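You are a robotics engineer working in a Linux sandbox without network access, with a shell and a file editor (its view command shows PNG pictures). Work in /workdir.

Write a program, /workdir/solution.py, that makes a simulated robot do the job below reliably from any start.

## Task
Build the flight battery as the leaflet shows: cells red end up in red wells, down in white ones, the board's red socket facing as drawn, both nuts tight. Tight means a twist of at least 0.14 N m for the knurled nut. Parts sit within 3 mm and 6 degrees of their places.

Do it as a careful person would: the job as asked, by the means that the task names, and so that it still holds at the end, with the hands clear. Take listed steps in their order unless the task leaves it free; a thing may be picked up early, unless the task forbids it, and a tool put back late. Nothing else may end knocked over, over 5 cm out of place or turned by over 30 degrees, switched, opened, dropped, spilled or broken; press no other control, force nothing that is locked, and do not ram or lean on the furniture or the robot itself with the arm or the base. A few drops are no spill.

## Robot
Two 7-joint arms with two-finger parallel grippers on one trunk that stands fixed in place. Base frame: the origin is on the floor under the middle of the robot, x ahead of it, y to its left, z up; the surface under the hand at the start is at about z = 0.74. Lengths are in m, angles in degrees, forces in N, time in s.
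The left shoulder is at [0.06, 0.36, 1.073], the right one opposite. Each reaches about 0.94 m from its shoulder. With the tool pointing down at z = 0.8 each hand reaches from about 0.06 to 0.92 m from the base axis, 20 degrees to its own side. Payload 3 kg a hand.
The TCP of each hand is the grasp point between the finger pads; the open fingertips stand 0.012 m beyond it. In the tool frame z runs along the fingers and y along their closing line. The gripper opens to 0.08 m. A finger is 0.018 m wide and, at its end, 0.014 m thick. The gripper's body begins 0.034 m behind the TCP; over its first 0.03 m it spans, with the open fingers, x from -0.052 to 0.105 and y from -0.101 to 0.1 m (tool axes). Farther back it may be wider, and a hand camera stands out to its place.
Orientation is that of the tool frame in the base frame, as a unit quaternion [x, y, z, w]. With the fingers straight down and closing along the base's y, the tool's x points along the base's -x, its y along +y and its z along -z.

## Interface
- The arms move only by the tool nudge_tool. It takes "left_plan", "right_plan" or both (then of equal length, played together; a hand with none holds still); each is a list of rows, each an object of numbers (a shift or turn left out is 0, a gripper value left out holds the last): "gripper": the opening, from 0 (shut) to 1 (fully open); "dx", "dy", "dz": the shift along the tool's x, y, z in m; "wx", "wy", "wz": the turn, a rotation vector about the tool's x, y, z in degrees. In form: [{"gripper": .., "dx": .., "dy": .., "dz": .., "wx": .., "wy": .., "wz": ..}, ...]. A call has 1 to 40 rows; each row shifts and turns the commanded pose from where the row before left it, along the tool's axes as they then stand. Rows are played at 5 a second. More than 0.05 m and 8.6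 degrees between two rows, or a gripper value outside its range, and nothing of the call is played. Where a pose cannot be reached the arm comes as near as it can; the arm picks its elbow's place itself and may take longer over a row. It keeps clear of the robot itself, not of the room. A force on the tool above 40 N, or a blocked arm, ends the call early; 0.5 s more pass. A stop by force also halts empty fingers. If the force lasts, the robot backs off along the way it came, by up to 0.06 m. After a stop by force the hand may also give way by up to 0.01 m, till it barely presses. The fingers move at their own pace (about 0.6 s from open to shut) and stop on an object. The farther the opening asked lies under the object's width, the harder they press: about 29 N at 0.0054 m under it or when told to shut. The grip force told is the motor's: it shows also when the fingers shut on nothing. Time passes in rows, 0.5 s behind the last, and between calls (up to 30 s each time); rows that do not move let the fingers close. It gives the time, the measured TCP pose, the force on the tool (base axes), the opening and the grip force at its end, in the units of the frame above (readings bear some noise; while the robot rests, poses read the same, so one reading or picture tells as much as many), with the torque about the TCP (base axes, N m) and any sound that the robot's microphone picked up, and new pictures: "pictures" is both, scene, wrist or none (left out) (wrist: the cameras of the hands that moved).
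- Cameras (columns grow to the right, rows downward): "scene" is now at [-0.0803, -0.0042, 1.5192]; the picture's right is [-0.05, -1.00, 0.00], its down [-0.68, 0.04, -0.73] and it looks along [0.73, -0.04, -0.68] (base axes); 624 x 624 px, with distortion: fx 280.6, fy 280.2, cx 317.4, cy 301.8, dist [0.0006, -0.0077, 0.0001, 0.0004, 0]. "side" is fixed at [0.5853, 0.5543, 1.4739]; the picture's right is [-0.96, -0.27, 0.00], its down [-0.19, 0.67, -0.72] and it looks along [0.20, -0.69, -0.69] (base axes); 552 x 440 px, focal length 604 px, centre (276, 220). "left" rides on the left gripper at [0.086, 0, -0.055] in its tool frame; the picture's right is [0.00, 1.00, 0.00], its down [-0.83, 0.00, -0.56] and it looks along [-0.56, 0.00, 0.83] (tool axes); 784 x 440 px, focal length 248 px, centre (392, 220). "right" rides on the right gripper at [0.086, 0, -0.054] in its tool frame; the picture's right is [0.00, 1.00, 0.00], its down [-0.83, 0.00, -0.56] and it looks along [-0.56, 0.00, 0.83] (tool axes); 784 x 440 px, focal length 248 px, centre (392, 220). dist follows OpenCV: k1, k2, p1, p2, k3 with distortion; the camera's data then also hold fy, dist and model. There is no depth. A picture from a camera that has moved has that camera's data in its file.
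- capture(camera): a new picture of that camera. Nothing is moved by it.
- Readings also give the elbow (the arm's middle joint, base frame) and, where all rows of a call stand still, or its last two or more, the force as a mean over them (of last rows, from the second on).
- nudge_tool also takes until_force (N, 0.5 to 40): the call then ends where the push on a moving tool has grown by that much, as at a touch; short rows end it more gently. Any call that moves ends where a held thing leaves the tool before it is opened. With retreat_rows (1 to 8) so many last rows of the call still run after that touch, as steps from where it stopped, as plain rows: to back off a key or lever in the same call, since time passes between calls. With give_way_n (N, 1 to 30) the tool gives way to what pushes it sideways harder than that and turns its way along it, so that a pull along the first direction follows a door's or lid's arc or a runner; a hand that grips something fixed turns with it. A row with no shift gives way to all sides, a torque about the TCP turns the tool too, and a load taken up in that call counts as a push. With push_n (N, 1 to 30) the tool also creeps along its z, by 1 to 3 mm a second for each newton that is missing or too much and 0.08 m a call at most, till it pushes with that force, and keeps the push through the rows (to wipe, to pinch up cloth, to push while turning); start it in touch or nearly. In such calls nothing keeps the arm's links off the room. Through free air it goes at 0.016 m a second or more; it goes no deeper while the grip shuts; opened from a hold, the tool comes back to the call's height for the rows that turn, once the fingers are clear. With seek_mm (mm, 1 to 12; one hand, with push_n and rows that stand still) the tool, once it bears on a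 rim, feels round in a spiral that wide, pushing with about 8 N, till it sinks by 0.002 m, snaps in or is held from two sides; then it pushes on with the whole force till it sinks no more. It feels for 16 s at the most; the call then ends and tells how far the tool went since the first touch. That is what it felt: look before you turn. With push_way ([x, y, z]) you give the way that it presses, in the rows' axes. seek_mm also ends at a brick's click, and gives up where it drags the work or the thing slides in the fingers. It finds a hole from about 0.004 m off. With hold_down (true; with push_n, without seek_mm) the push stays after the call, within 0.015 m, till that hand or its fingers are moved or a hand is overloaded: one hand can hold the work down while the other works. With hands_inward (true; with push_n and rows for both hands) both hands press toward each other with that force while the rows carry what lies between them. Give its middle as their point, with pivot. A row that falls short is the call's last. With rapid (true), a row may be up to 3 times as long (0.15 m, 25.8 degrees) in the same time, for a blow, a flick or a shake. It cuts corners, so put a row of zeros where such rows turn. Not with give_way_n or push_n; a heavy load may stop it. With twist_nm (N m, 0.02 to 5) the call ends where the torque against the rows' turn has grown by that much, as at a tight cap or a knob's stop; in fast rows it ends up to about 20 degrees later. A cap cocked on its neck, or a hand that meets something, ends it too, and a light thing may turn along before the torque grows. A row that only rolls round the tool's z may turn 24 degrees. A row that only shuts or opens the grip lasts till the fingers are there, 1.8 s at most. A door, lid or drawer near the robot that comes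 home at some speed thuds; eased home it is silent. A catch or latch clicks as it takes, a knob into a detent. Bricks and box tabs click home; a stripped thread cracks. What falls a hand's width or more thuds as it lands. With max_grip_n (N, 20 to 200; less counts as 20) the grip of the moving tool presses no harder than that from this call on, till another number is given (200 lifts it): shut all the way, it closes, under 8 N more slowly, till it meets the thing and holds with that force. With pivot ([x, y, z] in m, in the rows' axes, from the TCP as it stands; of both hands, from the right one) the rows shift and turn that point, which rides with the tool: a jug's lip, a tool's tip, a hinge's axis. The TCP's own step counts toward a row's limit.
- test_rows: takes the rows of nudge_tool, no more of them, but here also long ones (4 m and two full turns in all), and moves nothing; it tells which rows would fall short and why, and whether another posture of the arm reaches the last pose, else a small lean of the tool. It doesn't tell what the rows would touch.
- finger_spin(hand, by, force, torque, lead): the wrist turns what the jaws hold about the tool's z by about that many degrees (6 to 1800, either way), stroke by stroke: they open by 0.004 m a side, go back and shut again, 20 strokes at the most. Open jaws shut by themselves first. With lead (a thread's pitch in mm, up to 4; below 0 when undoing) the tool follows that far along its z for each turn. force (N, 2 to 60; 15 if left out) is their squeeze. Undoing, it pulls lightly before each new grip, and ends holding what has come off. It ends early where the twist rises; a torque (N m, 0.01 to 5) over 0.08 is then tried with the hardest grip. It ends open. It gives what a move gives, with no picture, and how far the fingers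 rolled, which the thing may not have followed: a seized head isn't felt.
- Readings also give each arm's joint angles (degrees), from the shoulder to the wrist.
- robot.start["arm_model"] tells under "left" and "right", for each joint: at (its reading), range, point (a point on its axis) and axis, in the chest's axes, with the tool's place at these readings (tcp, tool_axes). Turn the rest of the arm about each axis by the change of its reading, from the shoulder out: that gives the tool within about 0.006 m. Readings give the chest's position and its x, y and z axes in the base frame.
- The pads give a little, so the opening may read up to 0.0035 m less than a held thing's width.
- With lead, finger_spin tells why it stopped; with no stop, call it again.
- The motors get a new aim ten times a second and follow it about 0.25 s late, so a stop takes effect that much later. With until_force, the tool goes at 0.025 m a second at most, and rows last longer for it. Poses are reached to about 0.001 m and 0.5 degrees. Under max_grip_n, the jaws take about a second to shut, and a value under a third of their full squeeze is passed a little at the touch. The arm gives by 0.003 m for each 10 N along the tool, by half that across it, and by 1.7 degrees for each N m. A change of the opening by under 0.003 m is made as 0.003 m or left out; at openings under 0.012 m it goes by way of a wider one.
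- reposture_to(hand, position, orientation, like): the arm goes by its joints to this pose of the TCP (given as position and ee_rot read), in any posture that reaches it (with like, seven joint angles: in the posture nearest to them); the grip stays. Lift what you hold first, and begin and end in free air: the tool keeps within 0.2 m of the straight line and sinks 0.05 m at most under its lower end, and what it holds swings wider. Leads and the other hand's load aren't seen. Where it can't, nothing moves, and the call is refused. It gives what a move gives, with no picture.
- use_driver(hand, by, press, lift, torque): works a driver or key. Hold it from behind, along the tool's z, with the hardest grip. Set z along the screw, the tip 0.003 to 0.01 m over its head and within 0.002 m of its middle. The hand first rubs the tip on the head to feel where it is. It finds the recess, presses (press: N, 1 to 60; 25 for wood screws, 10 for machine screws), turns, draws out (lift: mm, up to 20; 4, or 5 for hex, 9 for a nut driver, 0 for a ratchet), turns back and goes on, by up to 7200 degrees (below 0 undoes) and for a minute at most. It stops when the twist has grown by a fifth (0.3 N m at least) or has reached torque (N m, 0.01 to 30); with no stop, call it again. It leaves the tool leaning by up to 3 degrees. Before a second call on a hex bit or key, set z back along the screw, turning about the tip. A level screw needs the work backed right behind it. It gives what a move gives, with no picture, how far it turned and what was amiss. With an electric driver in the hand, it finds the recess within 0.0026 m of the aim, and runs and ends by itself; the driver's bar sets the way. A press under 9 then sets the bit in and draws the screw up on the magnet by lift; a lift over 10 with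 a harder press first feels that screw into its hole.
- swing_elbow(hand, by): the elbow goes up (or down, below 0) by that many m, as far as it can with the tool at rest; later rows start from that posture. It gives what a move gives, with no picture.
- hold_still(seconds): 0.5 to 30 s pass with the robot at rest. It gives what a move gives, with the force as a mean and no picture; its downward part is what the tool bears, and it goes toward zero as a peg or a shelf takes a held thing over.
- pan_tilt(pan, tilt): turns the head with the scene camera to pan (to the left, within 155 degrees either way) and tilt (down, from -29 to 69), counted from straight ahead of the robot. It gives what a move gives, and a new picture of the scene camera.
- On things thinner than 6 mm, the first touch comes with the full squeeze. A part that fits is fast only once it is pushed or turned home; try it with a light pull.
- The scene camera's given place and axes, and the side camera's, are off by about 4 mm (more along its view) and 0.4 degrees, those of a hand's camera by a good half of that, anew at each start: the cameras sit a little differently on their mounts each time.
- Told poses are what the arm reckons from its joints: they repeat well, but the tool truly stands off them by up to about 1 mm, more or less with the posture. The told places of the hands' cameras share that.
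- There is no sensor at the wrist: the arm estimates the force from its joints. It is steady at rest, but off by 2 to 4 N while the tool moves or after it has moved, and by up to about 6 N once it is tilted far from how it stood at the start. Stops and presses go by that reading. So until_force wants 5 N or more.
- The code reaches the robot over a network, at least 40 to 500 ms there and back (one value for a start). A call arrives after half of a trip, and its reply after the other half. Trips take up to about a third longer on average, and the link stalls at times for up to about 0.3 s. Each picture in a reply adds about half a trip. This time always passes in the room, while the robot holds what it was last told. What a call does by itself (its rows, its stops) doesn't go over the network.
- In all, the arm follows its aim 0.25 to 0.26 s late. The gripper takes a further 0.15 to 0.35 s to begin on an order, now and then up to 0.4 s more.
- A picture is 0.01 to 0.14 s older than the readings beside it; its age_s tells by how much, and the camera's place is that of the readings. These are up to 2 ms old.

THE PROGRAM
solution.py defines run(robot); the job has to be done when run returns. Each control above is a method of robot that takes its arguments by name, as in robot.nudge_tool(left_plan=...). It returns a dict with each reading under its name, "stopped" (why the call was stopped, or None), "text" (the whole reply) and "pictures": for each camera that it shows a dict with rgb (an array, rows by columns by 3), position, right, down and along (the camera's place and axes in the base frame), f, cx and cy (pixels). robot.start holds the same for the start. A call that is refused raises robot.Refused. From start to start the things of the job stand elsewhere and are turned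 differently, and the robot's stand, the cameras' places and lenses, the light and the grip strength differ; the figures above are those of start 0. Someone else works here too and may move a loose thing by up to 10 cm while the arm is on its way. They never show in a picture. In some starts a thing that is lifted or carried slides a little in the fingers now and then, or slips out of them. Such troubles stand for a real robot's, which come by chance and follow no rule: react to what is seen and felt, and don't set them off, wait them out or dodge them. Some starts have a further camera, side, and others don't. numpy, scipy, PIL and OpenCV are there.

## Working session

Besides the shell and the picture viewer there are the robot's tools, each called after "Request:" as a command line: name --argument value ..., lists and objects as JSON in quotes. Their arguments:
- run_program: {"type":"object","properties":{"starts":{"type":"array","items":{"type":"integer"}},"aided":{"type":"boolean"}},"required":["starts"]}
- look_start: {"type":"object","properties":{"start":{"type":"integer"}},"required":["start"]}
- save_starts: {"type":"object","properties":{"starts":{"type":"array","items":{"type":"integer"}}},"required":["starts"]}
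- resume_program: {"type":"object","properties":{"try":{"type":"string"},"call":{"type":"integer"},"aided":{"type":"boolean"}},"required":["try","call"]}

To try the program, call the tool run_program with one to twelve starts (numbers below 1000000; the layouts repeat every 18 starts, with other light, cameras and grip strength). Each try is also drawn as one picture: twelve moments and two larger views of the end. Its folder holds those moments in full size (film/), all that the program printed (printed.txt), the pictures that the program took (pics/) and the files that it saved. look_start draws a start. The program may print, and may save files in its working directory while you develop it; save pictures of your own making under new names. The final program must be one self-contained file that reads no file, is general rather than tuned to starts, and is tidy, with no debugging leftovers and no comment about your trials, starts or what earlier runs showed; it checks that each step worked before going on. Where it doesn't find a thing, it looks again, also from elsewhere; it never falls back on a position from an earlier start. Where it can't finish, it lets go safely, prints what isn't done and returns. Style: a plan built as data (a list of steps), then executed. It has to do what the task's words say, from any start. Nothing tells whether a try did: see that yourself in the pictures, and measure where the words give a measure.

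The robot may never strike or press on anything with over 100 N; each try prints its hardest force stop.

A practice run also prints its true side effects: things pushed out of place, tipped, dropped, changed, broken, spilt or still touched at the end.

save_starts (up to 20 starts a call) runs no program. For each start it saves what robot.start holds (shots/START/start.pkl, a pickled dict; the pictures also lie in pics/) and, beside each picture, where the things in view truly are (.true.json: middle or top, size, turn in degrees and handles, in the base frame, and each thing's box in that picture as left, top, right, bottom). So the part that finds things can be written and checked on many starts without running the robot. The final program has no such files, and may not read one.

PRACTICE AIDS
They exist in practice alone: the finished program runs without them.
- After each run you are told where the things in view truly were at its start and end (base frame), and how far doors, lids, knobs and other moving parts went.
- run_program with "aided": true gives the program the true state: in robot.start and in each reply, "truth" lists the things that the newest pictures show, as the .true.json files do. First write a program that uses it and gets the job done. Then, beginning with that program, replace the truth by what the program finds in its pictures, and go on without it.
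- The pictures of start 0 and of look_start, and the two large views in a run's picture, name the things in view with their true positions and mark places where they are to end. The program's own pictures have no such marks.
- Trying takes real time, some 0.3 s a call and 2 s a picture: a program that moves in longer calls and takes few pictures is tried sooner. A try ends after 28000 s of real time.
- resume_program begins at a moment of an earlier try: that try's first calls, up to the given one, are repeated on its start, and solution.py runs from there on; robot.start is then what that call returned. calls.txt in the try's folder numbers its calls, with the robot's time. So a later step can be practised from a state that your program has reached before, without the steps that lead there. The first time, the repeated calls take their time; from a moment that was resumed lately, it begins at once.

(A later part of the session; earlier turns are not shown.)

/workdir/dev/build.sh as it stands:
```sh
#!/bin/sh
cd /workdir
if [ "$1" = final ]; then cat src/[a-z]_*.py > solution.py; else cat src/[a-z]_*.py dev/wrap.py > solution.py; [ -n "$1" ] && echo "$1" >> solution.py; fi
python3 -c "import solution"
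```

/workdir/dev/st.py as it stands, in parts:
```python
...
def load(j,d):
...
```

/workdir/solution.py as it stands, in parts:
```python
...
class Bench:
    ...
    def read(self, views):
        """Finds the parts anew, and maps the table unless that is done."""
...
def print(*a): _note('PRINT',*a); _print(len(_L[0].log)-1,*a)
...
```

View /workdir/view/a.png

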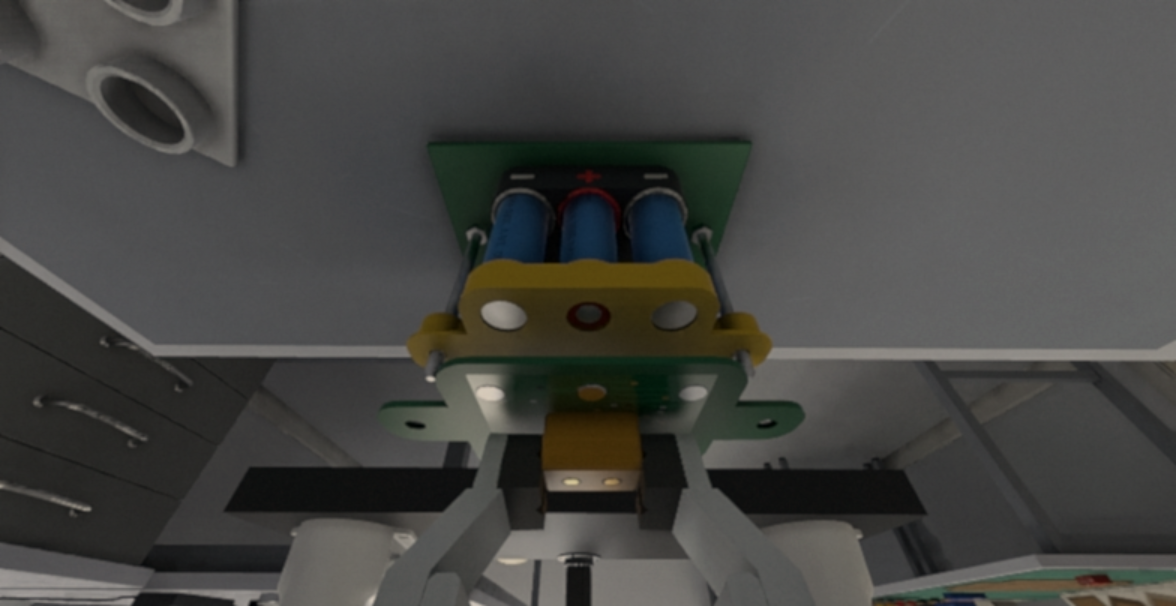

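```bash
cd /workdir; rm -rf /tmp/src_v055; cp -r src /tmp/src_v055; dev/build.sh final; wc -l solution.py; awk 'length>115' solution.py; grep -n -i -E "truth|pickle|open\(|debug|start [0-9]|trial|run [0-9]|TODO|imwrite|time\.sleep" solution.py; grep -n "print(" solution.py; python3 -m pyflakes solution.py 2>&1 | head; python3 - <<'E'
import ast,re
s=open('/workdir/solution.py').read(); t=ast.parse(s)
names=set()
for n in ast.walk(t):
    if isinstance(n,(ast.FunctionDef,ast.ClassDef)): names.add(n.name)
for n in t.body:
    if isinstance(n,ast.Assign):
        for x in ast.walk(n.targets[0]):
            if isinstance(x,ast.Name): names.add(x.id)
    if isinstance(n,(ast.Import,ast.ImportFrom)):
        for a in n.names: names.add(a.asname or a.name)
print('unused:',[n for n in sorted(names) if len(re.findall(r'\b'+n+r'\b',s))<2])
E
grep -n "#" solution.py | cut -c1-140 | grep -v "# ---"
```

```text
1855 solution.py
804:    def footprint(self, things):
814:        return np.minimum(self.footprint(self.things(*but)),
887:        allowed = functools.partial(self.at, likely & (self.footprint(taken) > 0))
911:                likely = likely & (free == 0) & (self.footprint(screwed_on) > 0)
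952:        from_cells = self.footprint([(group, pose())] if cells else [])
953:        covered = ndimage.binary_opening(covered & (self.footprint(self.things(*cells)) > 0.012), np.ones((6, 6)))
1843:            print(f"{step.name}: {trouble}")
1853:            print("Not done:", "; ".join(step.name for step in PLAN[number:]))
1855:    print("The flight battery is built.")
python3.13: No module named pyflakes
unused: ['run']
204:PLATE = 4.2             # the thickness of the base's plate and of the cell holder's
227:VEILED = (BASE[0], Solid(0, 0, 72, 58, 9, PLATE, 75), Solid(0, 0, 116, 20, 9, 60, 90))    # a pack, however full
228:SLEEVE = (disc(0, 0, 24, 0, 12),)     # one of the cell holder's, above its plate
258:    tips: float         # the height of the fingertips above the part's foot
265:    makeshift: bool = False     # whether it only serves to take the part elsewhere
273:    solids: tuple       # the part's model
274:    top: tuple          # what it looks like from above
275:    period: int         # the turn after which it looks the same; 0 if it is round
277:    lie: np.ndarray = field(default_factory=pose)   # the model's frame over its foot
317:CATCHES = {     # how the other hand takes a part over; the tips are counted from the model's origin
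339:FREE_ROWS = 404     # the hand's body fills the rows of a picture below this
428:            # An edge is lost behind any solid, and also in front of one of its own colour.
464:    quality: float      # the share of the visible edges that lie where the model has them
465:    count: int          # how many edge points that are
676:SEEN, WELL_SEEN = 0.45, 0.65        # qualities of a fit
685:    pose: np.ndarray        # in the base frame, or in the tool's while it is held
686:    quality: float = 1.0    # how well it was seen
687:    askew: bool = False     # whether it leans on something
734:        seen.quality -= 0.1     # the freer fit has to be plainly the better one
754:        self.parts = []         # all that rest on the table, the pack among them
755:        self.pack = None        # the base, with all that is built onto it
756:        self.built = []         # the seats that are filled
757:        self.tried = []         # the poses at which parts were to be grasped in the present step
759:        self.heights = np.zeros(self.grid.shape[:2])    # of the things that are no parts
760:        self.top = np.ones(self.grid.shape[:2], bool)   # the stretch of table that the kit lies on
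837:        if part.rest is ON_RIM:     # it shows well only from straight above
891:        if name == "nut":       # a speck on the table can pass for the hole alone
1080:HOVER = TABLE + 0.11        # the height of an empty hand that looks at a part
1081:INLAND = 0.09               # how far from the table's edges a part is handled, where there is a choice
1082:ELBOW_ROOM = 0.045          # how far from the built pack a part has to lie to be taken without brushing it
1083:HANDOVER = 50               # the cost of having to pass a cell to the other hand
1084:MAKESHIFT = 200             # the cost of having to set a part down and take it anew
1092:    turns: tuple    # the turns about its upright axis that will do
1093:    entry: float    # how far above its place it first meets something, in millimetres
1094:    thread: float = 0.0     # how far it is then screwed down
1352:TOUCH = 7.0         # newtons
1353:AIMS = ((0, 0), (0, 0), (1.1, 0), (-1.1, 0), (0, 1.1), (0, -1.1), (2.2, 0), (-2.2, 0))     # millimetres
1356:RUN_DOWN = 7        # long strokes; they leave a nut just above the board
1357:SEATING_TURN, FULL_TURN = 2200, 2400    # from the start of a nut's thread: to the board, and beyond tight
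1358:MOST_STROKES = 40   # short ones in one attempt
1359:TIGHT_GRIP = 40     # newtons; the pads slip on a nut before its thread can strip
1360:TWIST = 0.16        # newton metres that a tight nut has to withstand
1375:        self.strokes = dict.fromkeys(STUDS, 0)  # the long strokes begun on each nut
1376:        self.turned = dict.fromkeys(STUDS, 0)   # how far each nut is known to have been turned
1500:            gain = (slid.quality - result.quality) * min(slid.count / 40, 1)    # a few edges can fit by chance
1581:        if part.rest is ON_RIM:     # it is let go aslant, and falls flat
1601:        self.travel(giver, downward(giving[:3, 3]))     # leaning over at arm's length would flip the wrist
1643:            # A nut is not lifted again: once it has found the thread, it would take the pack along.
1820:    # Unturned, the board has its red socket over the row with two red wells, as the leaflet draws it.
1823:    # Nut 1 is tightened last, so that the board is not drawn askew.
```

Request:
run_program --starts '[221,222,223,224,225,226,227,228,229,230,231,232]' --aided false

```text
start 221: the program ran to its end; ended at 807 s after 343 calls; force stops 0; side effects: none; picture: runs/056_start221/film.png
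truly, at the start (base frame, m): pack base middle [0.814, 0.15, 0.78], turned 12.0 degrees; flight cell middle [0.758, 0.33, 0.776], turned -78.0 degrees; flight cell middle [0.767, 0.289, 0.776], turned -28.0 degrees; flight cell middle [0.799, 0.339, 0.776], turned 22.0 degrees; flight cell middle [0.808, 0.298, 0.776], turned 72.0 degrees; flight cell middle [0.84, 0.348, 0.776], turned 122.0 degrees; flight cell middle [0.849, 0.307, 0.776], turned 172.0 degrees; cell spacer middle [0.606, 0.167, 0.746], turned 178.0 degrees; contact board middle [0.716, -0.091, 0.748], turned -92.0 degrees; knurled nut middle [0.616, -0.022, 0.746], turned -167.0 degrees; knurled nut middle [0.709, -0.002, 0.746], turned 145.0 degrees; receiver middle [0.72, -0.325, 0.767], turned -90.0 degrees; card holder middle [0.72, -0.325, 0.747], turned -90.0 degrees; cell holder middle [0.804, 0.318, 0.748], turned -78.0 degrees
truly, at the end (base frame, m): pack base middle [0.716, 0.116, 0.78], turned 87.0 degrees; flight cell middle [0.734, 0.139, 0.777], turned -127.0 degrees; flight cell middle [0.733, 0.115, 0.777], turned -75.0 degrees; flight cell middle [0.732, 0.091, 0.777], turned -39.0 degrees; flight cell middle [0.698, 0.117, 0.777], turned 9.0 degrees; flight cell middle [0.697, 0.093, 0.777], turned 75.0 degrees; flight cell middle [0.699, 0.141, 0.777], turned -76.0 degrees; cell spacer middle [0.716, 0.116, 0.805], turned 87.0 degrees; contact board middle [0.716, 0.116, 0.82], turned 87.0 degrees; knurled nut middle [0.718, 0.164, 0.82], turned 170.0 degrees; knurled nut middle [0.713, 0.068, 0.819], turned -81.0 degrees; timer cover middle [0.725, -0.5, 0.78], turned -90.0 degrees; receiver middle [0.72, -0.325, 0.767], turned -90.0 degrees; card holder middle [0.72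, -0.325, 0.747], turned -90.0 degrees; cell holder middle [0.804, 0.318, 0.748], turned -78.0 degrees; lap timer leaflet middle [1.014, -0.5, 0.873], turned -90.0 degrees
cell red end down in the well at (24, 17.5): the right hand can't put the cell in as it holds it
The flight battery is built.

start 222: the program ran to its end; ended at 716 s after 325 calls; force stops 0; side effects: none; picture: runs/056_start222/film.png
truly, at the start (base frame, m): 
truly, at the end (base frame, m): pack base middle [0.726, -0.031, 0.78], turned 91.0 degrees; flight cell middle [0.743, -0.007, 0.777], turned -142.0 degrees; flight cell middle [0.744, -0.031, 0.777], turned -74.0 degrees; flight cell middle [0.708, -0.007, 0.777], turned 27.0 degrees; flight cell middle [0.709, -0.031, 0.777], turned 13.0 degrees; flight cell middle [0.709, -0.055, 0.777], turned 61.0 degrees; flight cell middle [0.744, -0.055, 0.777], turned 112.0 degrees; cell spacer middle [0.726, -0.031, 0.805], turned -89.0 degrees; contact board middle [0.726, -0.031, 0.82], turned 91.0 degrees; knurled nut middle [0.727, -0.079, 0.82], turned -173.0 degrees; knurled nut middle [0.725, 0.017, 0.82], turned -148.0 degrees; receiver middle [0.72, -0.425, 0.767], turned -90.0 degrees; timer cover middle [0.725, -0.6, 0.78], turned -90.0 degrees; card holder middle [0.72, -0.425, 0.747], turned -90.0 degrees; cell holder middle [0.681, 0.202, 0.748], turned -95.0 degrees
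The flight battery is built.

start 223: the program ran to its end; ended at 705 s after 327 calls; force stops 0; side effects: none; picture: runs/056_start223/film.png
truly, at the start (base frame, m): 
truly, at the end (base frame, m): pack base middle [0.713, 0.0, 0.78], turned -97.0 degrees; flight cell middle [0.699, 0.026, 0.777], turned -145.0 degrees; flight cell middle [0.734, 0.022, 0.777], turned -50.0 degrees; flight cell middle [0.693, -0.021, 0.777], turned -44.0 degrees; flight cell middle [0.731, -0.002, 0.777], turned -9.0 degrees; flight cell middle [0.696, 0.002, 0.777], turned 86.0 degrees; flight cell middle [0.728, -0.025, 0.777], turned -150.0 degrees; cell spacer middle [0.713, 0.001, 0.805], turned 83.0 degrees; contact board middle [0.713, 0.001, 0.82], turned -97.0 degrees; knurled nut middle [0.719, 0.048, 0.82], turned 31.0 degrees; knurled nut middle [0.707, -0.047, 0.819], turned 53.0 degrees; receiver middle [0.72, -0.475, 0.767], turned -90.0 degrees; card holder middle [0.72, -0.475, 0.747], turned -90.0 degrees; timer cover middle [0.725, -0.65, 0.78], turned -90.0 degrees; cell holder middle [0.655, 0.157, 0.748], turned -78.0 degrees
The flight battery is built.

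start 224: the program ran to its end; ended at 676 s after 328 calls; force stops 0; side effects: none; picture: runs/056_start224/film.png
truly, at the start (base frame, m): 
truly, at the end (base frame, m): pack base middle [0.627, -0.001, 0.78], turned 92.0 degrees; flight cell middle [0.646, -0.025, 0.777], turned -139.0 degrees; flight cell middle [0.645, 0.0, 0.777], turned -59.0 degrees; flight cell middle [0.609, 0.022, 0.777], turned 24.0 degrees; flight cell middle [0.643, 0.023, 0.777], turned 14.0 degrees; flight cell middle [0.611, -0.026, 0.777], turned 61.0 degrees; flight cell middle [0.61, -0.002, 0.777], turned 140.0 degrees; cell spacer middle [0.627, -0.001, 0.805], turned 92.0 degrees; contact board middle [0.627, -0.001, 0.82], turned 92.0 degrees; knurled nut middle [0.625, 0.047, 0.819], turned -97.0 degrees; knurled nut middle [0.629, -0.049, 0.82], turned -110.0 degrees; receiver middle [0.72, -0.425, 0.767], turned -90.0 degrees; timer cover middle [0.725, -0.6, 0.78], turned -90.0 degrees; card holder middle [0.72, -0.425, 0.747], turned -90.0 degrees; cell holder middle [0.72, 0.26, 0.748], turned -82.0 degrees
The flight battery is built.

start 225: the program ran to its end; ended at 662 s after 325 calls; force stops 0; side effects: none; picture: runs/056_start225/film.png
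truly, at the start (base frame, m): 
truly, at the end (base frame, m): pack base middle [0.632, 0.001, 0.78], turned -92.0 degrees; flight cell middle [0.616, 0.025, 0.777], turned -135.0 degrees; flight cell middle [0.651, 0.024, 0.777], turned -57.0 degrees; flight cell middle [0.614, -0.023, 0.777], turned -36.0 degrees; flight cell middle [0.65, 0.0, 0.777], turned -1.0 degrees; flight cell middle [0.615, 0.001, 0.777], turned 93.0 degrees; flight cell middle [0.649, -0.024, 0.777], turned -147.0 degrees; cell spacer middle [0.633, 0.0, 0.806], turned 88.0 degrees; contact board middle [0.633, 0.0, 0.82], turned -92.0 degrees; knurled nut middle [0.634, 0.049, 0.82], turned -104.0 degrees; knurled nut middle [0.63, -0.047, 0.82], turned 74.0 degrees; receiver middle [0.72, -0.475, 0.767], turned -90.0 degrees; card holder middle [0.72, -0.475, 0.747], turned -90.0 degrees; timer cover middle [0.725, -0.65, 0.78], turned -90.0 degrees
The flight battery is built.

start 226: the program ran to its end; ended at 778 s after 346 calls; force stops 0; side effects: none; picture: runs/056_start226/film.png
truly, at the start (base frame, m): pack base middle [0.783, 0.12, 0.78], turned -75.0 degrees; flight cell middle [0.587, 0.289, 0.772], turned -53.0 degrees; flight cell middle [0.723, 0.272, 0.776], turned -71.0 degrees; flight cell middle [0.78, 0.286, 0.776], turned -21.0 degrees; flight cell middle [0.759, 0.25, 0.776], turned 29.0 degrees; flight cell middle [0.816, 0.265, 0.776], turned 79.0 degrees; flight cell middle [0.795, 0.229, 0.776], turned 129.0 degrees; cell spacer middle [0.763, -0.038, 0.746], turned -22.0 degrees; contact board middle [0.647, -0.198, 0.748], turned 172.0 degrees; knurled nut middle [0.632, -0.031, 0.746], turned -101.0 degrees;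 knurled nut middle [0.651, 0.166, 0.746], turned -7.0 degrees; receiver middle [0.72, -0.325, 0.767], turned -90.0 degrees; card holder middle [0.72, -0.325, 0.747], turned -90.0 degrees; cell holder middle [0.77, 0.268, 0.748], turned -121.0 degrees
truly, at the end (base frame, m): pack base middle [0.731, 0.077, 0.78], turned -74.0 degrees; flight cell middle [0.708, 0.095, 0.777], turned -66.0 degrees; flight cell middle [0.714, 0.072, 0.777], turned -100.0 degrees; flight cell middle [0.754, 0.058, 0.777], turned 62.0 degrees; flight cell middle [0.748, 0.081, 0.777], turned 29.0 degrees; flight cell middle [0.741, 0.104, 0.777], turned 66.0 degrees; flight cell middle [0.721, 0.049, 0.777], turned 131.0 degrees; cell spacer middle [0.731, 0.077, 0.805], turned -74.0 degrees; contact board middle [0.731, 0.077, 0.82], turned -75.0 degrees; knurled nut middle [0.744, 0.031, 0.819], turned 180.0 degrees; knurled nut middle [0.718, 0.123, 0.82], turned -72.0 degrees; timer cover middle [0.725, -0.5, 0.78], turned -90.0 degrees; receiver middle [0.72, -0.325, 0.767], turned -90.0 degrees; card holder middle [0.72, -0.325, 0.747], turned -90.0 degrees; cell holder middle [0.77, 0.269, 0.748], turned -121.0 degrees; lap timer leaflet middle [1.014, -0.5, 0.873], turned -90.0 degrees
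cell red end down in the well at (24, 17.5): the right hand can't put the cell in as it holds it
The flight battery is built.

start 227: the program ran to its end; ended at 664 s after 324 calls; force stops 0; side effects: none; picture: runs/056_start227/film.png
truly, at the start (base frame, m): 
truly, at the end (base frame, m): pack base middle [0.628, 0.132, 0.78], turned -88.0 degrees; flight cell middle [0.61, 0.156, 0.777], turned -132.0 degrees; flight cell middle [0.611, 0.132, 0.777], turned -67.0 degrees; flight cell middle [0.612, 0.108, 0.777], turned -34.0 degrees; flight cell middle [0.646, 0.133, 0.777], turned -10.0 degrees; flight cell middle [0.645, 0.157, 0.777], turned 82.0 degrees; flight cell middle [0.646, 0.109, 0.777], turned -68.0 degrees; cell spacer middle [0.628, 0.132, 0.805], turned -88.0 degrees; contact board middle [0.628, 0.132, 0.82], turned -87.0 degrees; knurled nut middle [0.627, 0.18, 0.82], turned -139.0 degrees; knurled nut middle [0.63, 0.084, 0.819], turned -154.0 degrees; timer cover middle [0.725, -0.5, 0.78], turned -90.0 degrees; receiver middle [0.72, -0.325, 0.767], turned -90.0 degrees; card holder middle [0.72, -0.325, 0.747], turned -90.0 degrees; lap timer leaflet middle [1.014, -0.5, 0.873], turned -90.0 degrees
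The flight battery is built.

start 228: the program ran to its end; ended at 725 s after 331 calls; force stops 0; side effects: none; picture: runs/056_start228/film.png
truly, at the start (base frame, m): pack base middle [0.603, -0.043, 0.78], turned -93.0 degrees; flight cell middle [0.663, 0.146, 0.776], turned -66.0 degrees; flight cell middle [0.679, 0.107, 0.776], turned -16.0 degrees; flight cell middle [0.701, 0.163, 0.776], turned 34.0 degrees; flight cell middle [0.718, 0.124, 0.776], turned 84.0 degrees; flight cell middle [0.739, 0.18, 0.776], turned 134.0 degrees; flight cell middle [0.756, 0.141, 0.776], turned -176.0 degrees; cell spacer middle [0.842, -0.338, 0.746], turned -89.0 degrees; contact board middle [0.782, -0.087, 0.748], turned -81.0 degrees; knurled nut middle [0.589, -0.287, 0.746], turned -150.0 degrees; knurled nut middle [0.674, -0.291, 0.746], turned 126.0 degrees; receiver middle [0.72, -0.525, 0.767], turned -90.0 degrees; card holder middle [0.72, -0.525, 0.747], turned -90.0 degrees; cell holder middle [0.709, 0.144, 0.748], turned -66.0 degrees
truly, at the end (base frame, m): pack base middle [0.629, -0.014, 0.78], turned -72.0 degrees; flight cell middle [0.605, 0.004, 0.777], turned -128.0 degrees; flight cell middle [0.638, 0.014, 0.777], turned -13.0 degrees; flight cell middle [0.62, -0.042, 0.777], turned -24.0 degrees; flight cell middle [0.645, -0.009, 0.777], turned 27.0 degrees; flight cell middle [0.612, -0.019, 0.777], turned 121.0 degrees; flight cell middle [0.653, -0.031, 0.777], turned -136.0 degrees; cell spacer middle [0.629, -0.014, 0.805], turned -72.0 degrees; contact board middle [0.629, -0.014, 0.82], turned -72.0 degrees; knurled nut middle [0.614, 0.032, 0.82], turned -153.0 degrees; knurled nut middle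 [0.643, -0.06, 0.819], turned 95.0 degrees; receiver middle [0.72, -0.525, 0.767], turned -90.0 degrees; card holder middle [0.72, -0.525, 0.747], turned -90.0 degrees; timer cover middle [0.725, -0.7, 0.78], turned -90.0 degrees
The flight battery is built.

start 229: the program ran to its end; ended at 765 s after 342 calls; force stops 0; side effects: none; picture: runs/056_start229/film.png
truly, at the start (base frame, m): 
truly, at the end (base frame, m): pack base middle [0.718, -0.098, 0.78], turned 95.0 degrees; flight cell middle [0.738, -0.12, 0.777], turned -47.0 degrees; flight cell middle [0.736, -0.097, 0.777], turned 19.0 degrees; flight cell middle [0.701, -0.1, 0.777], turned 56.0 degrees; flight cell middle [0.699, -0.076, 0.777], turned -33.0 degrees; flight cell middle [0.703, -0.124, 0.777], turned 95.0 degrees; flight cell middle [0.734, -0.073, 0.777], turned 115.0 degrees; cell spacer middle [0.718, -0.098, 0.805], turned -84.0 degrees; contact board middle [0.718, -0.098, 0.82], turned 96.0 degrees; knurled nut middle [0.714, -0.05, 0.819], turned 75.0 degrees; knurled nut middle [0.723, -0.146, 0.82], turned 58.0 degrees; receiver middle [0.72, -0.475, 0.767], turned -90.0 degrees; card holder middle [0.72, -0.475, 0.747], turned -90.0 degrees; timer cover middle [0.725, -0.65, 0.78], turned -90.0 degrees; cell holder middle [0.726, 0.205, 0.748], turned -80.0 degrees
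screw nut 2 on: the fingers missed the nut
The flight battery is built.

start 230: the program ran to its end; ended at 759 s after 343 calls; force stops 0; side effects: none; picture: runs/056_start230/film.png
truly, at the start (base frame, m): 
truly, at the end (base frame, m): pack base middle [0.632, -0.014, 0.78], turned -85.0 degrees; flight cell middle [0.612, 0.008, 0.777], turned 132.0 degrees; flight cell middle [0.615, -0.016, 0.777], turned -101.0 degrees; flight cell middle [0.65, -0.013, 0.777], turned -51.0 degrees; flight cell middle [0.617, -0.04, 0.777], turned -74.0 degrees; flight cell middle [0.647, 0.011, 0.777], turned 113.0 degrees; flight cell middle [0.651, -0.037, 0.777], turned -99.0 degrees; cell spacer middle [0.632, -0.014, 0.805], turned -85.0 degrees; contact board middle [0.632, -0.014, 0.82], turned -85.0 degrees; knurled nut middle [0.628, 0.033, 0.82], turned -122.0 degrees; knurled nut middle [0.636, -0.062, 0.819], turned 64.0 degrees; receiver middle [0.72, -0.525, 0.767], turned -90.0 degrees; card holder middle [0.72, -0.525, 0.747], turned -90.0 degrees; timer cover middle [0.725, -0.7, 0.78], turned -90.0 degrees
cell red end down in the well at (-24, 17.5): the cell slipped out of the left hand
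The flight battery is built.

start 231: the program ran to its end; ended at 677 s after 328 calls; force stops 0; side effects: none; picture: runs/056_start231/film.png
truly, at the start (base frame, m): 
truly, at the end (base frame, m): pack base middle [0.633, 0.071, 0.78], turned 91.0 degrees; flight cell middle [0.616, 0.07, 0.777], turned -123.0 degrees; flight cell middle [0.616, 0.046, 0.777], turned -90.0 degrees; flight cell middle [0.65, 0.095, 0.777], turned -117.0 degrees; flight cell middle [0.615, 0.094, 0.777], turned -21.0 degrees; flight cell middle [0.65, 0.072, 0.777], turned 75.0 degrees; flight cell middle [0.651, 0.047, 0.777], turned -161.0 degrees; cell spacer middle [0.633, 0.071, 0.805], turned 91.0 degrees; contact board middle [0.634, 0.071, 0.82], turned 91.0 degrees; knurled nut middle [0.632, 0.119, 0.82], turned -145.0 degrees; knurled nut middle [0.634, 0.023, 0.82], turned -86.0 degrees; receiver middle [0.72, -0.425, 0.767], turned -90.0 degrees; timer cover middle [0.725, -0.6, 0.78], turned -90.0 degrees; card holder middle [0.72, -0.425, 0.747], turned -90.0 degrees; cell holder middle [0.738, 0.214, 0.748], turned -97.0 degrees
The flight battery is built.

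start 232: the program ran to its end; ended at 756 s after 342 calls; force stops 0; side effects: none; picture: runs/056_start232/film.png
truly, at the start (base frame, m): pack base middle [0.601, -0.149, 0.78], turned -82.0 degrees; flight cell middle [0.591, 0.095, 0.776], turned -15.0 degrees; flight cell middle [0.632, 0.084, 0.776], turned 35.0 degrees; flight cell middle [0.602, 0.135, 0.776], turned 85.0 degrees; flight cell middle [0.642, 0.125, 0.776], turned 135.0 degrees; flight cell middle [0.612, 0.176, 0.776], turned -175.0 degrees; flight cell middle [0.653, 0.165, 0.776], turned -125.0 degrees; cell spacer middle [0.903, -0.156, 0.746], turned -63.0 degrees; contact board middle [0.665, -0.035, 0.748], turned 120.0 degrees; knurled nut middle [0.759, -0.258, 0.746], turned -71.0 degrees; knurled nut middle [0.75, -0.208, 0.746], turned -42.0 degrees; cell holder middle [0.622, 0.13, 0.748], turned -15.0 degrees
truly, at the end (base frame, m): pack base middle [0.539, -0.029, 0.78], turned -84.0 degrees; flight cell middle [0.558, -0.051, 0.777], turned 31.0 degrees; flight cell middle [0.553, -0.003, 0.777], turned -3.0 degrees; flight cell middle [0.524, -0.055, 0.777], turned 76.0 degrees; flight cell middle [0.519, -0.007, 0.777], turned 110.0 degrees; flight cell middle [0.522, -0.031, 0.777], turned 162.0 degrees; flight cell middle [0.556, -0.027, 0.777], turned -162.0 degrees; cell spacer middle [0.539, -0.029, 0.805], turned -84.0 degrees; contact board middle [0.539, -0.029, 0.82], turned -84.0 degrees; knurled nut middle [0.544, -0.077, 0.82], turned -13.0 degrees; knurled nut middle [0.534, 0.019, 0.82], turned -142.0 degrees; cell holder middle [0.622, 0.13, 0.748], turned -15.0 degrees
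The flight battery is built.
```

View /workdir/runs/056_start230/film.png

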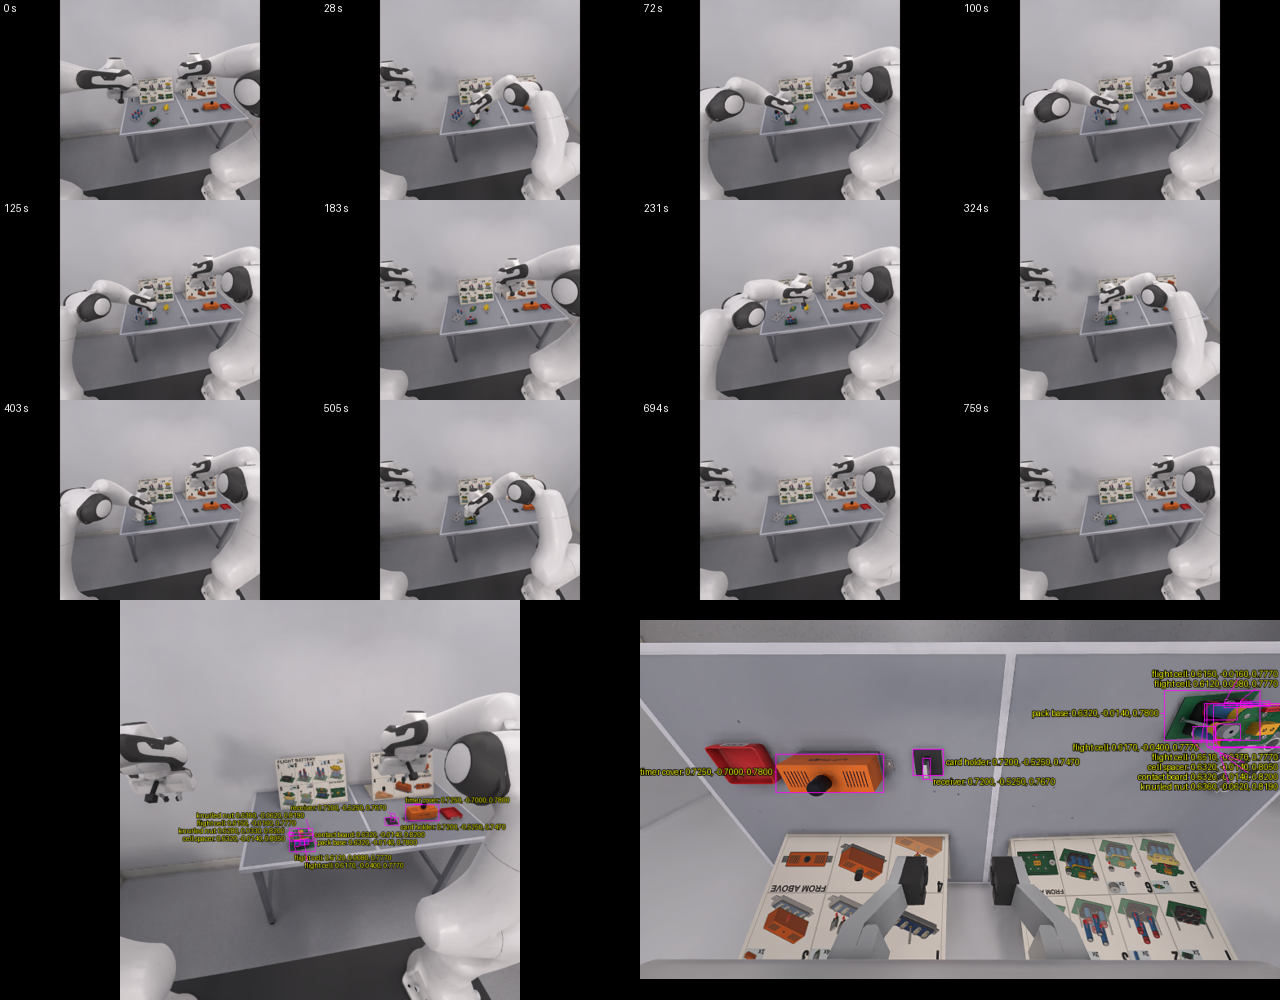

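```bash
cd /workdir; ls runs/056_start230 runs/056_start230/film; ls runs/056_start230/pics | grep -v json | tr '\n' ' '; ls runs/056_start230/pics | grep true | head -3; cat runs/056_start230/pics/$(ls runs/056_start230/pics | grep json | tail -1) | head -c 600
```

```text
runs/056_start230:
calls.txt
film
film.png
pics
printed.txt
solution.py

runs/056_start230/film:
00_0s.png
01_28s.png
02_72s.png
03_100s.png
04_125s.png
05_183s.png
06_231s.png
07_324s.png
08_403s.png
09_505s.png
10_694s.png
11_759s.png
000_left.png 000_right.png 000_scene.png 000_side.png 001_left.png 001_right.png 002_left.png 002_right.png 004_left.png 004_right.png 009_right.png 020_right.png 024_left.png 029_left.png 032_left.png 036_left.png 039_left.png 044_left.png 047_left.png 051_left.png 054_left.png 059_left.png 062_left.png 066_left.png 069_left.png 074_left.png 076_left.png 080_left.png 083_left.png 087_left.png 093_left.png 093_right.png 095_left.png 095_right.png 096_left.png 096_right.png 101_left.png 103_left.png 108_left.png 111_left.png 114_left.png 117_left.png 123_left.png 133_right.png 136_right.png 139_right.png 141_right.png 146_right.png 148_right.png 152_right.png 154_right.png 159_right.png 161_right.png 164_right.png 167_right.png 171_right.png 174_right.png 177_right.png 180_left.png 186_left.png 189_left.png 193_left.png 196_left.png 200_left.png 203_left.png 206_left.png 211_right.png 215_right.png 218_right.png 221_right.png 223_right.png 228_right.png 232_right.png 235_right.png 238_right.png 242_right.png 245_right.png 248_right.png 252_right.png 257_left.png 290_left.png 295_right.png 353_right.png 358_left.png {"position": [0.58, 0.1018, 0.9176], "right": [0.8105, 0.5857, 0.0016], "down": [0.4831, -0.67, 0.5637], "along": [0.3312, -0.4562, -0.826], "f": 247.6, "cx":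 392.0, "cy": 220.0, "age_s": 0.083}
```

```bash
cd /workdir; cat > dev/t83.py <<'E'
import glob,cv2,numpy as np,json
tiles=[];ends=[]
for d in sorted(glob.glob('/workdir/runs/056_*')):
    fs=[f for f in sorted(glob.glob(d+'/pics/*.png')) if 'left' in f or 'right' in f]
    def amber(f):
        b,g,r=cv2.split(cv2.imread(f)[235:330,300:484].astype(float)); return ((np.minimum(r,g)-b)/(r+g+b+30)>0.12).mean()
    ks=[k for k,f in enumerate(fs) if int(f.split('/')[-1][:3])>75 and amber(f)>0.25 and json.load(open(f[:-3]+'json'))['position'][2]>0.86]
    k=ks[0]
    def blue(f):
        b,g,r=cv2.split(cv2.imread(f)[60:330,200:584].astype(float)); return ((b-np.maximum(r,g))/(r+g+b+30)>0.07).mean()
    f=max(fs[k-2:k],key=blue)
    im=cv2.imread(f)[20:340,232:552].copy(); cv2.putText(im,d[-3:]+' '+f.split('/')[-1][:5],(4,16),0,0.5,(0,255,255),1); tiles.append(im)
cv2.imwrite('/workdir/view/a.png',np.vstack([np.hstack(tiles[:6]),np.hstack(tiles[6:])]))
E
python3 dev/t83.py
```

```text
(no output)
```

View /workdir/view/a.png

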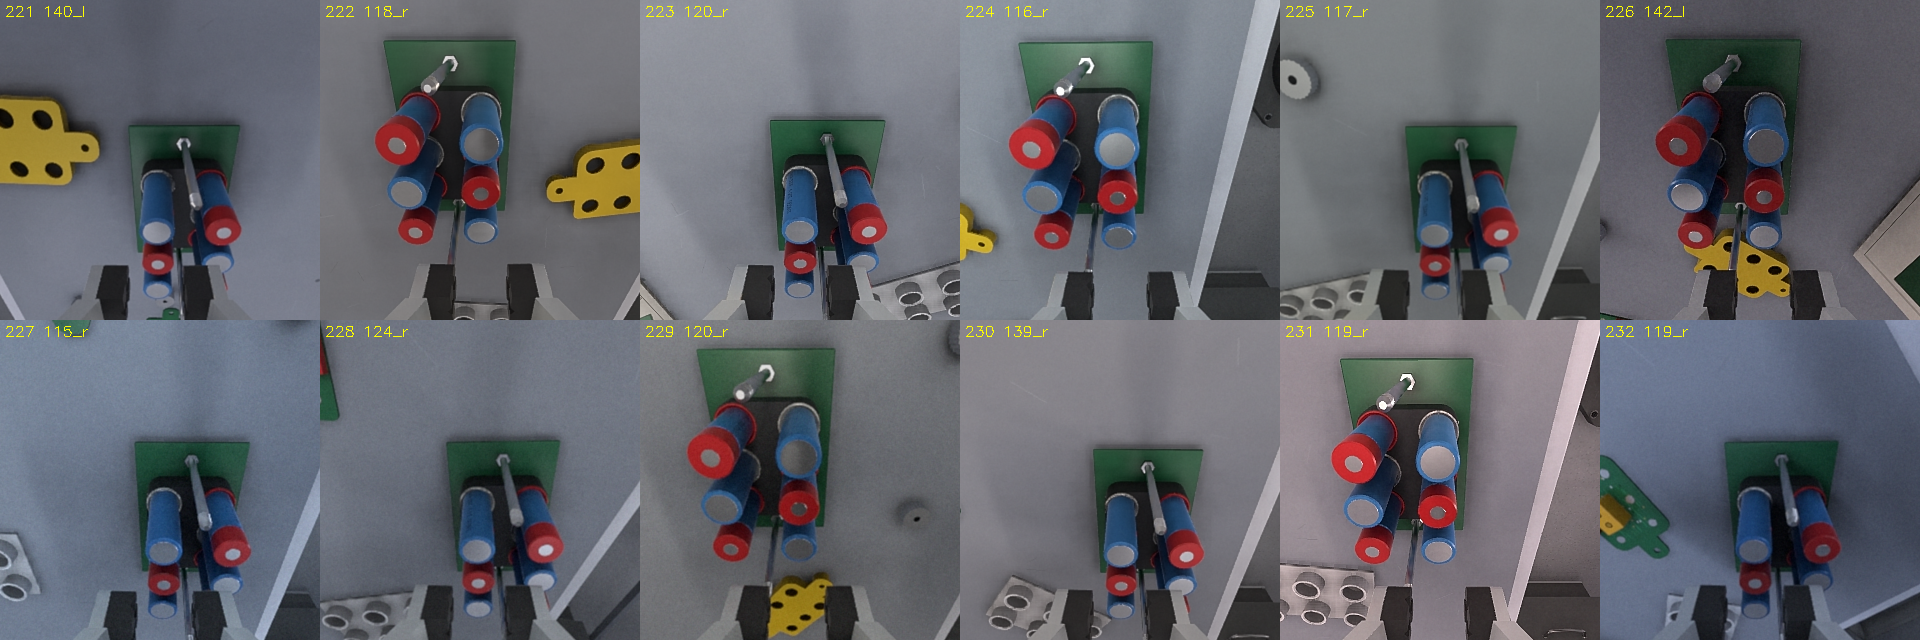

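```bash
cd /workdir; cmp solution.py runs/056_start232/solution.py && echo same; tail -22 solution.py
```

```text
same
    job.bench.tried = []
    for attempt in range(ATTEMPTS):
        try:
            if attempt:
                job.let_go()
                job.survey()
            step.action(job, *step.arguments)
            return True
        except (Setback, job.arms.robot.Refused) as trouble:
            print(f"{step.name}: {trouble}")
    return False


def run(robot):
    job = Job(robot)
    for number, step in enumerate(PLAN):
        if not carry_out(job, step):
            with contextlib.suppress(Setback, robot.Refused):
                job.let_go()
            print("Not done:", "; ".join(step.name for step in PLAN[number:]))
            return
    print("The flight battery is built.")
```

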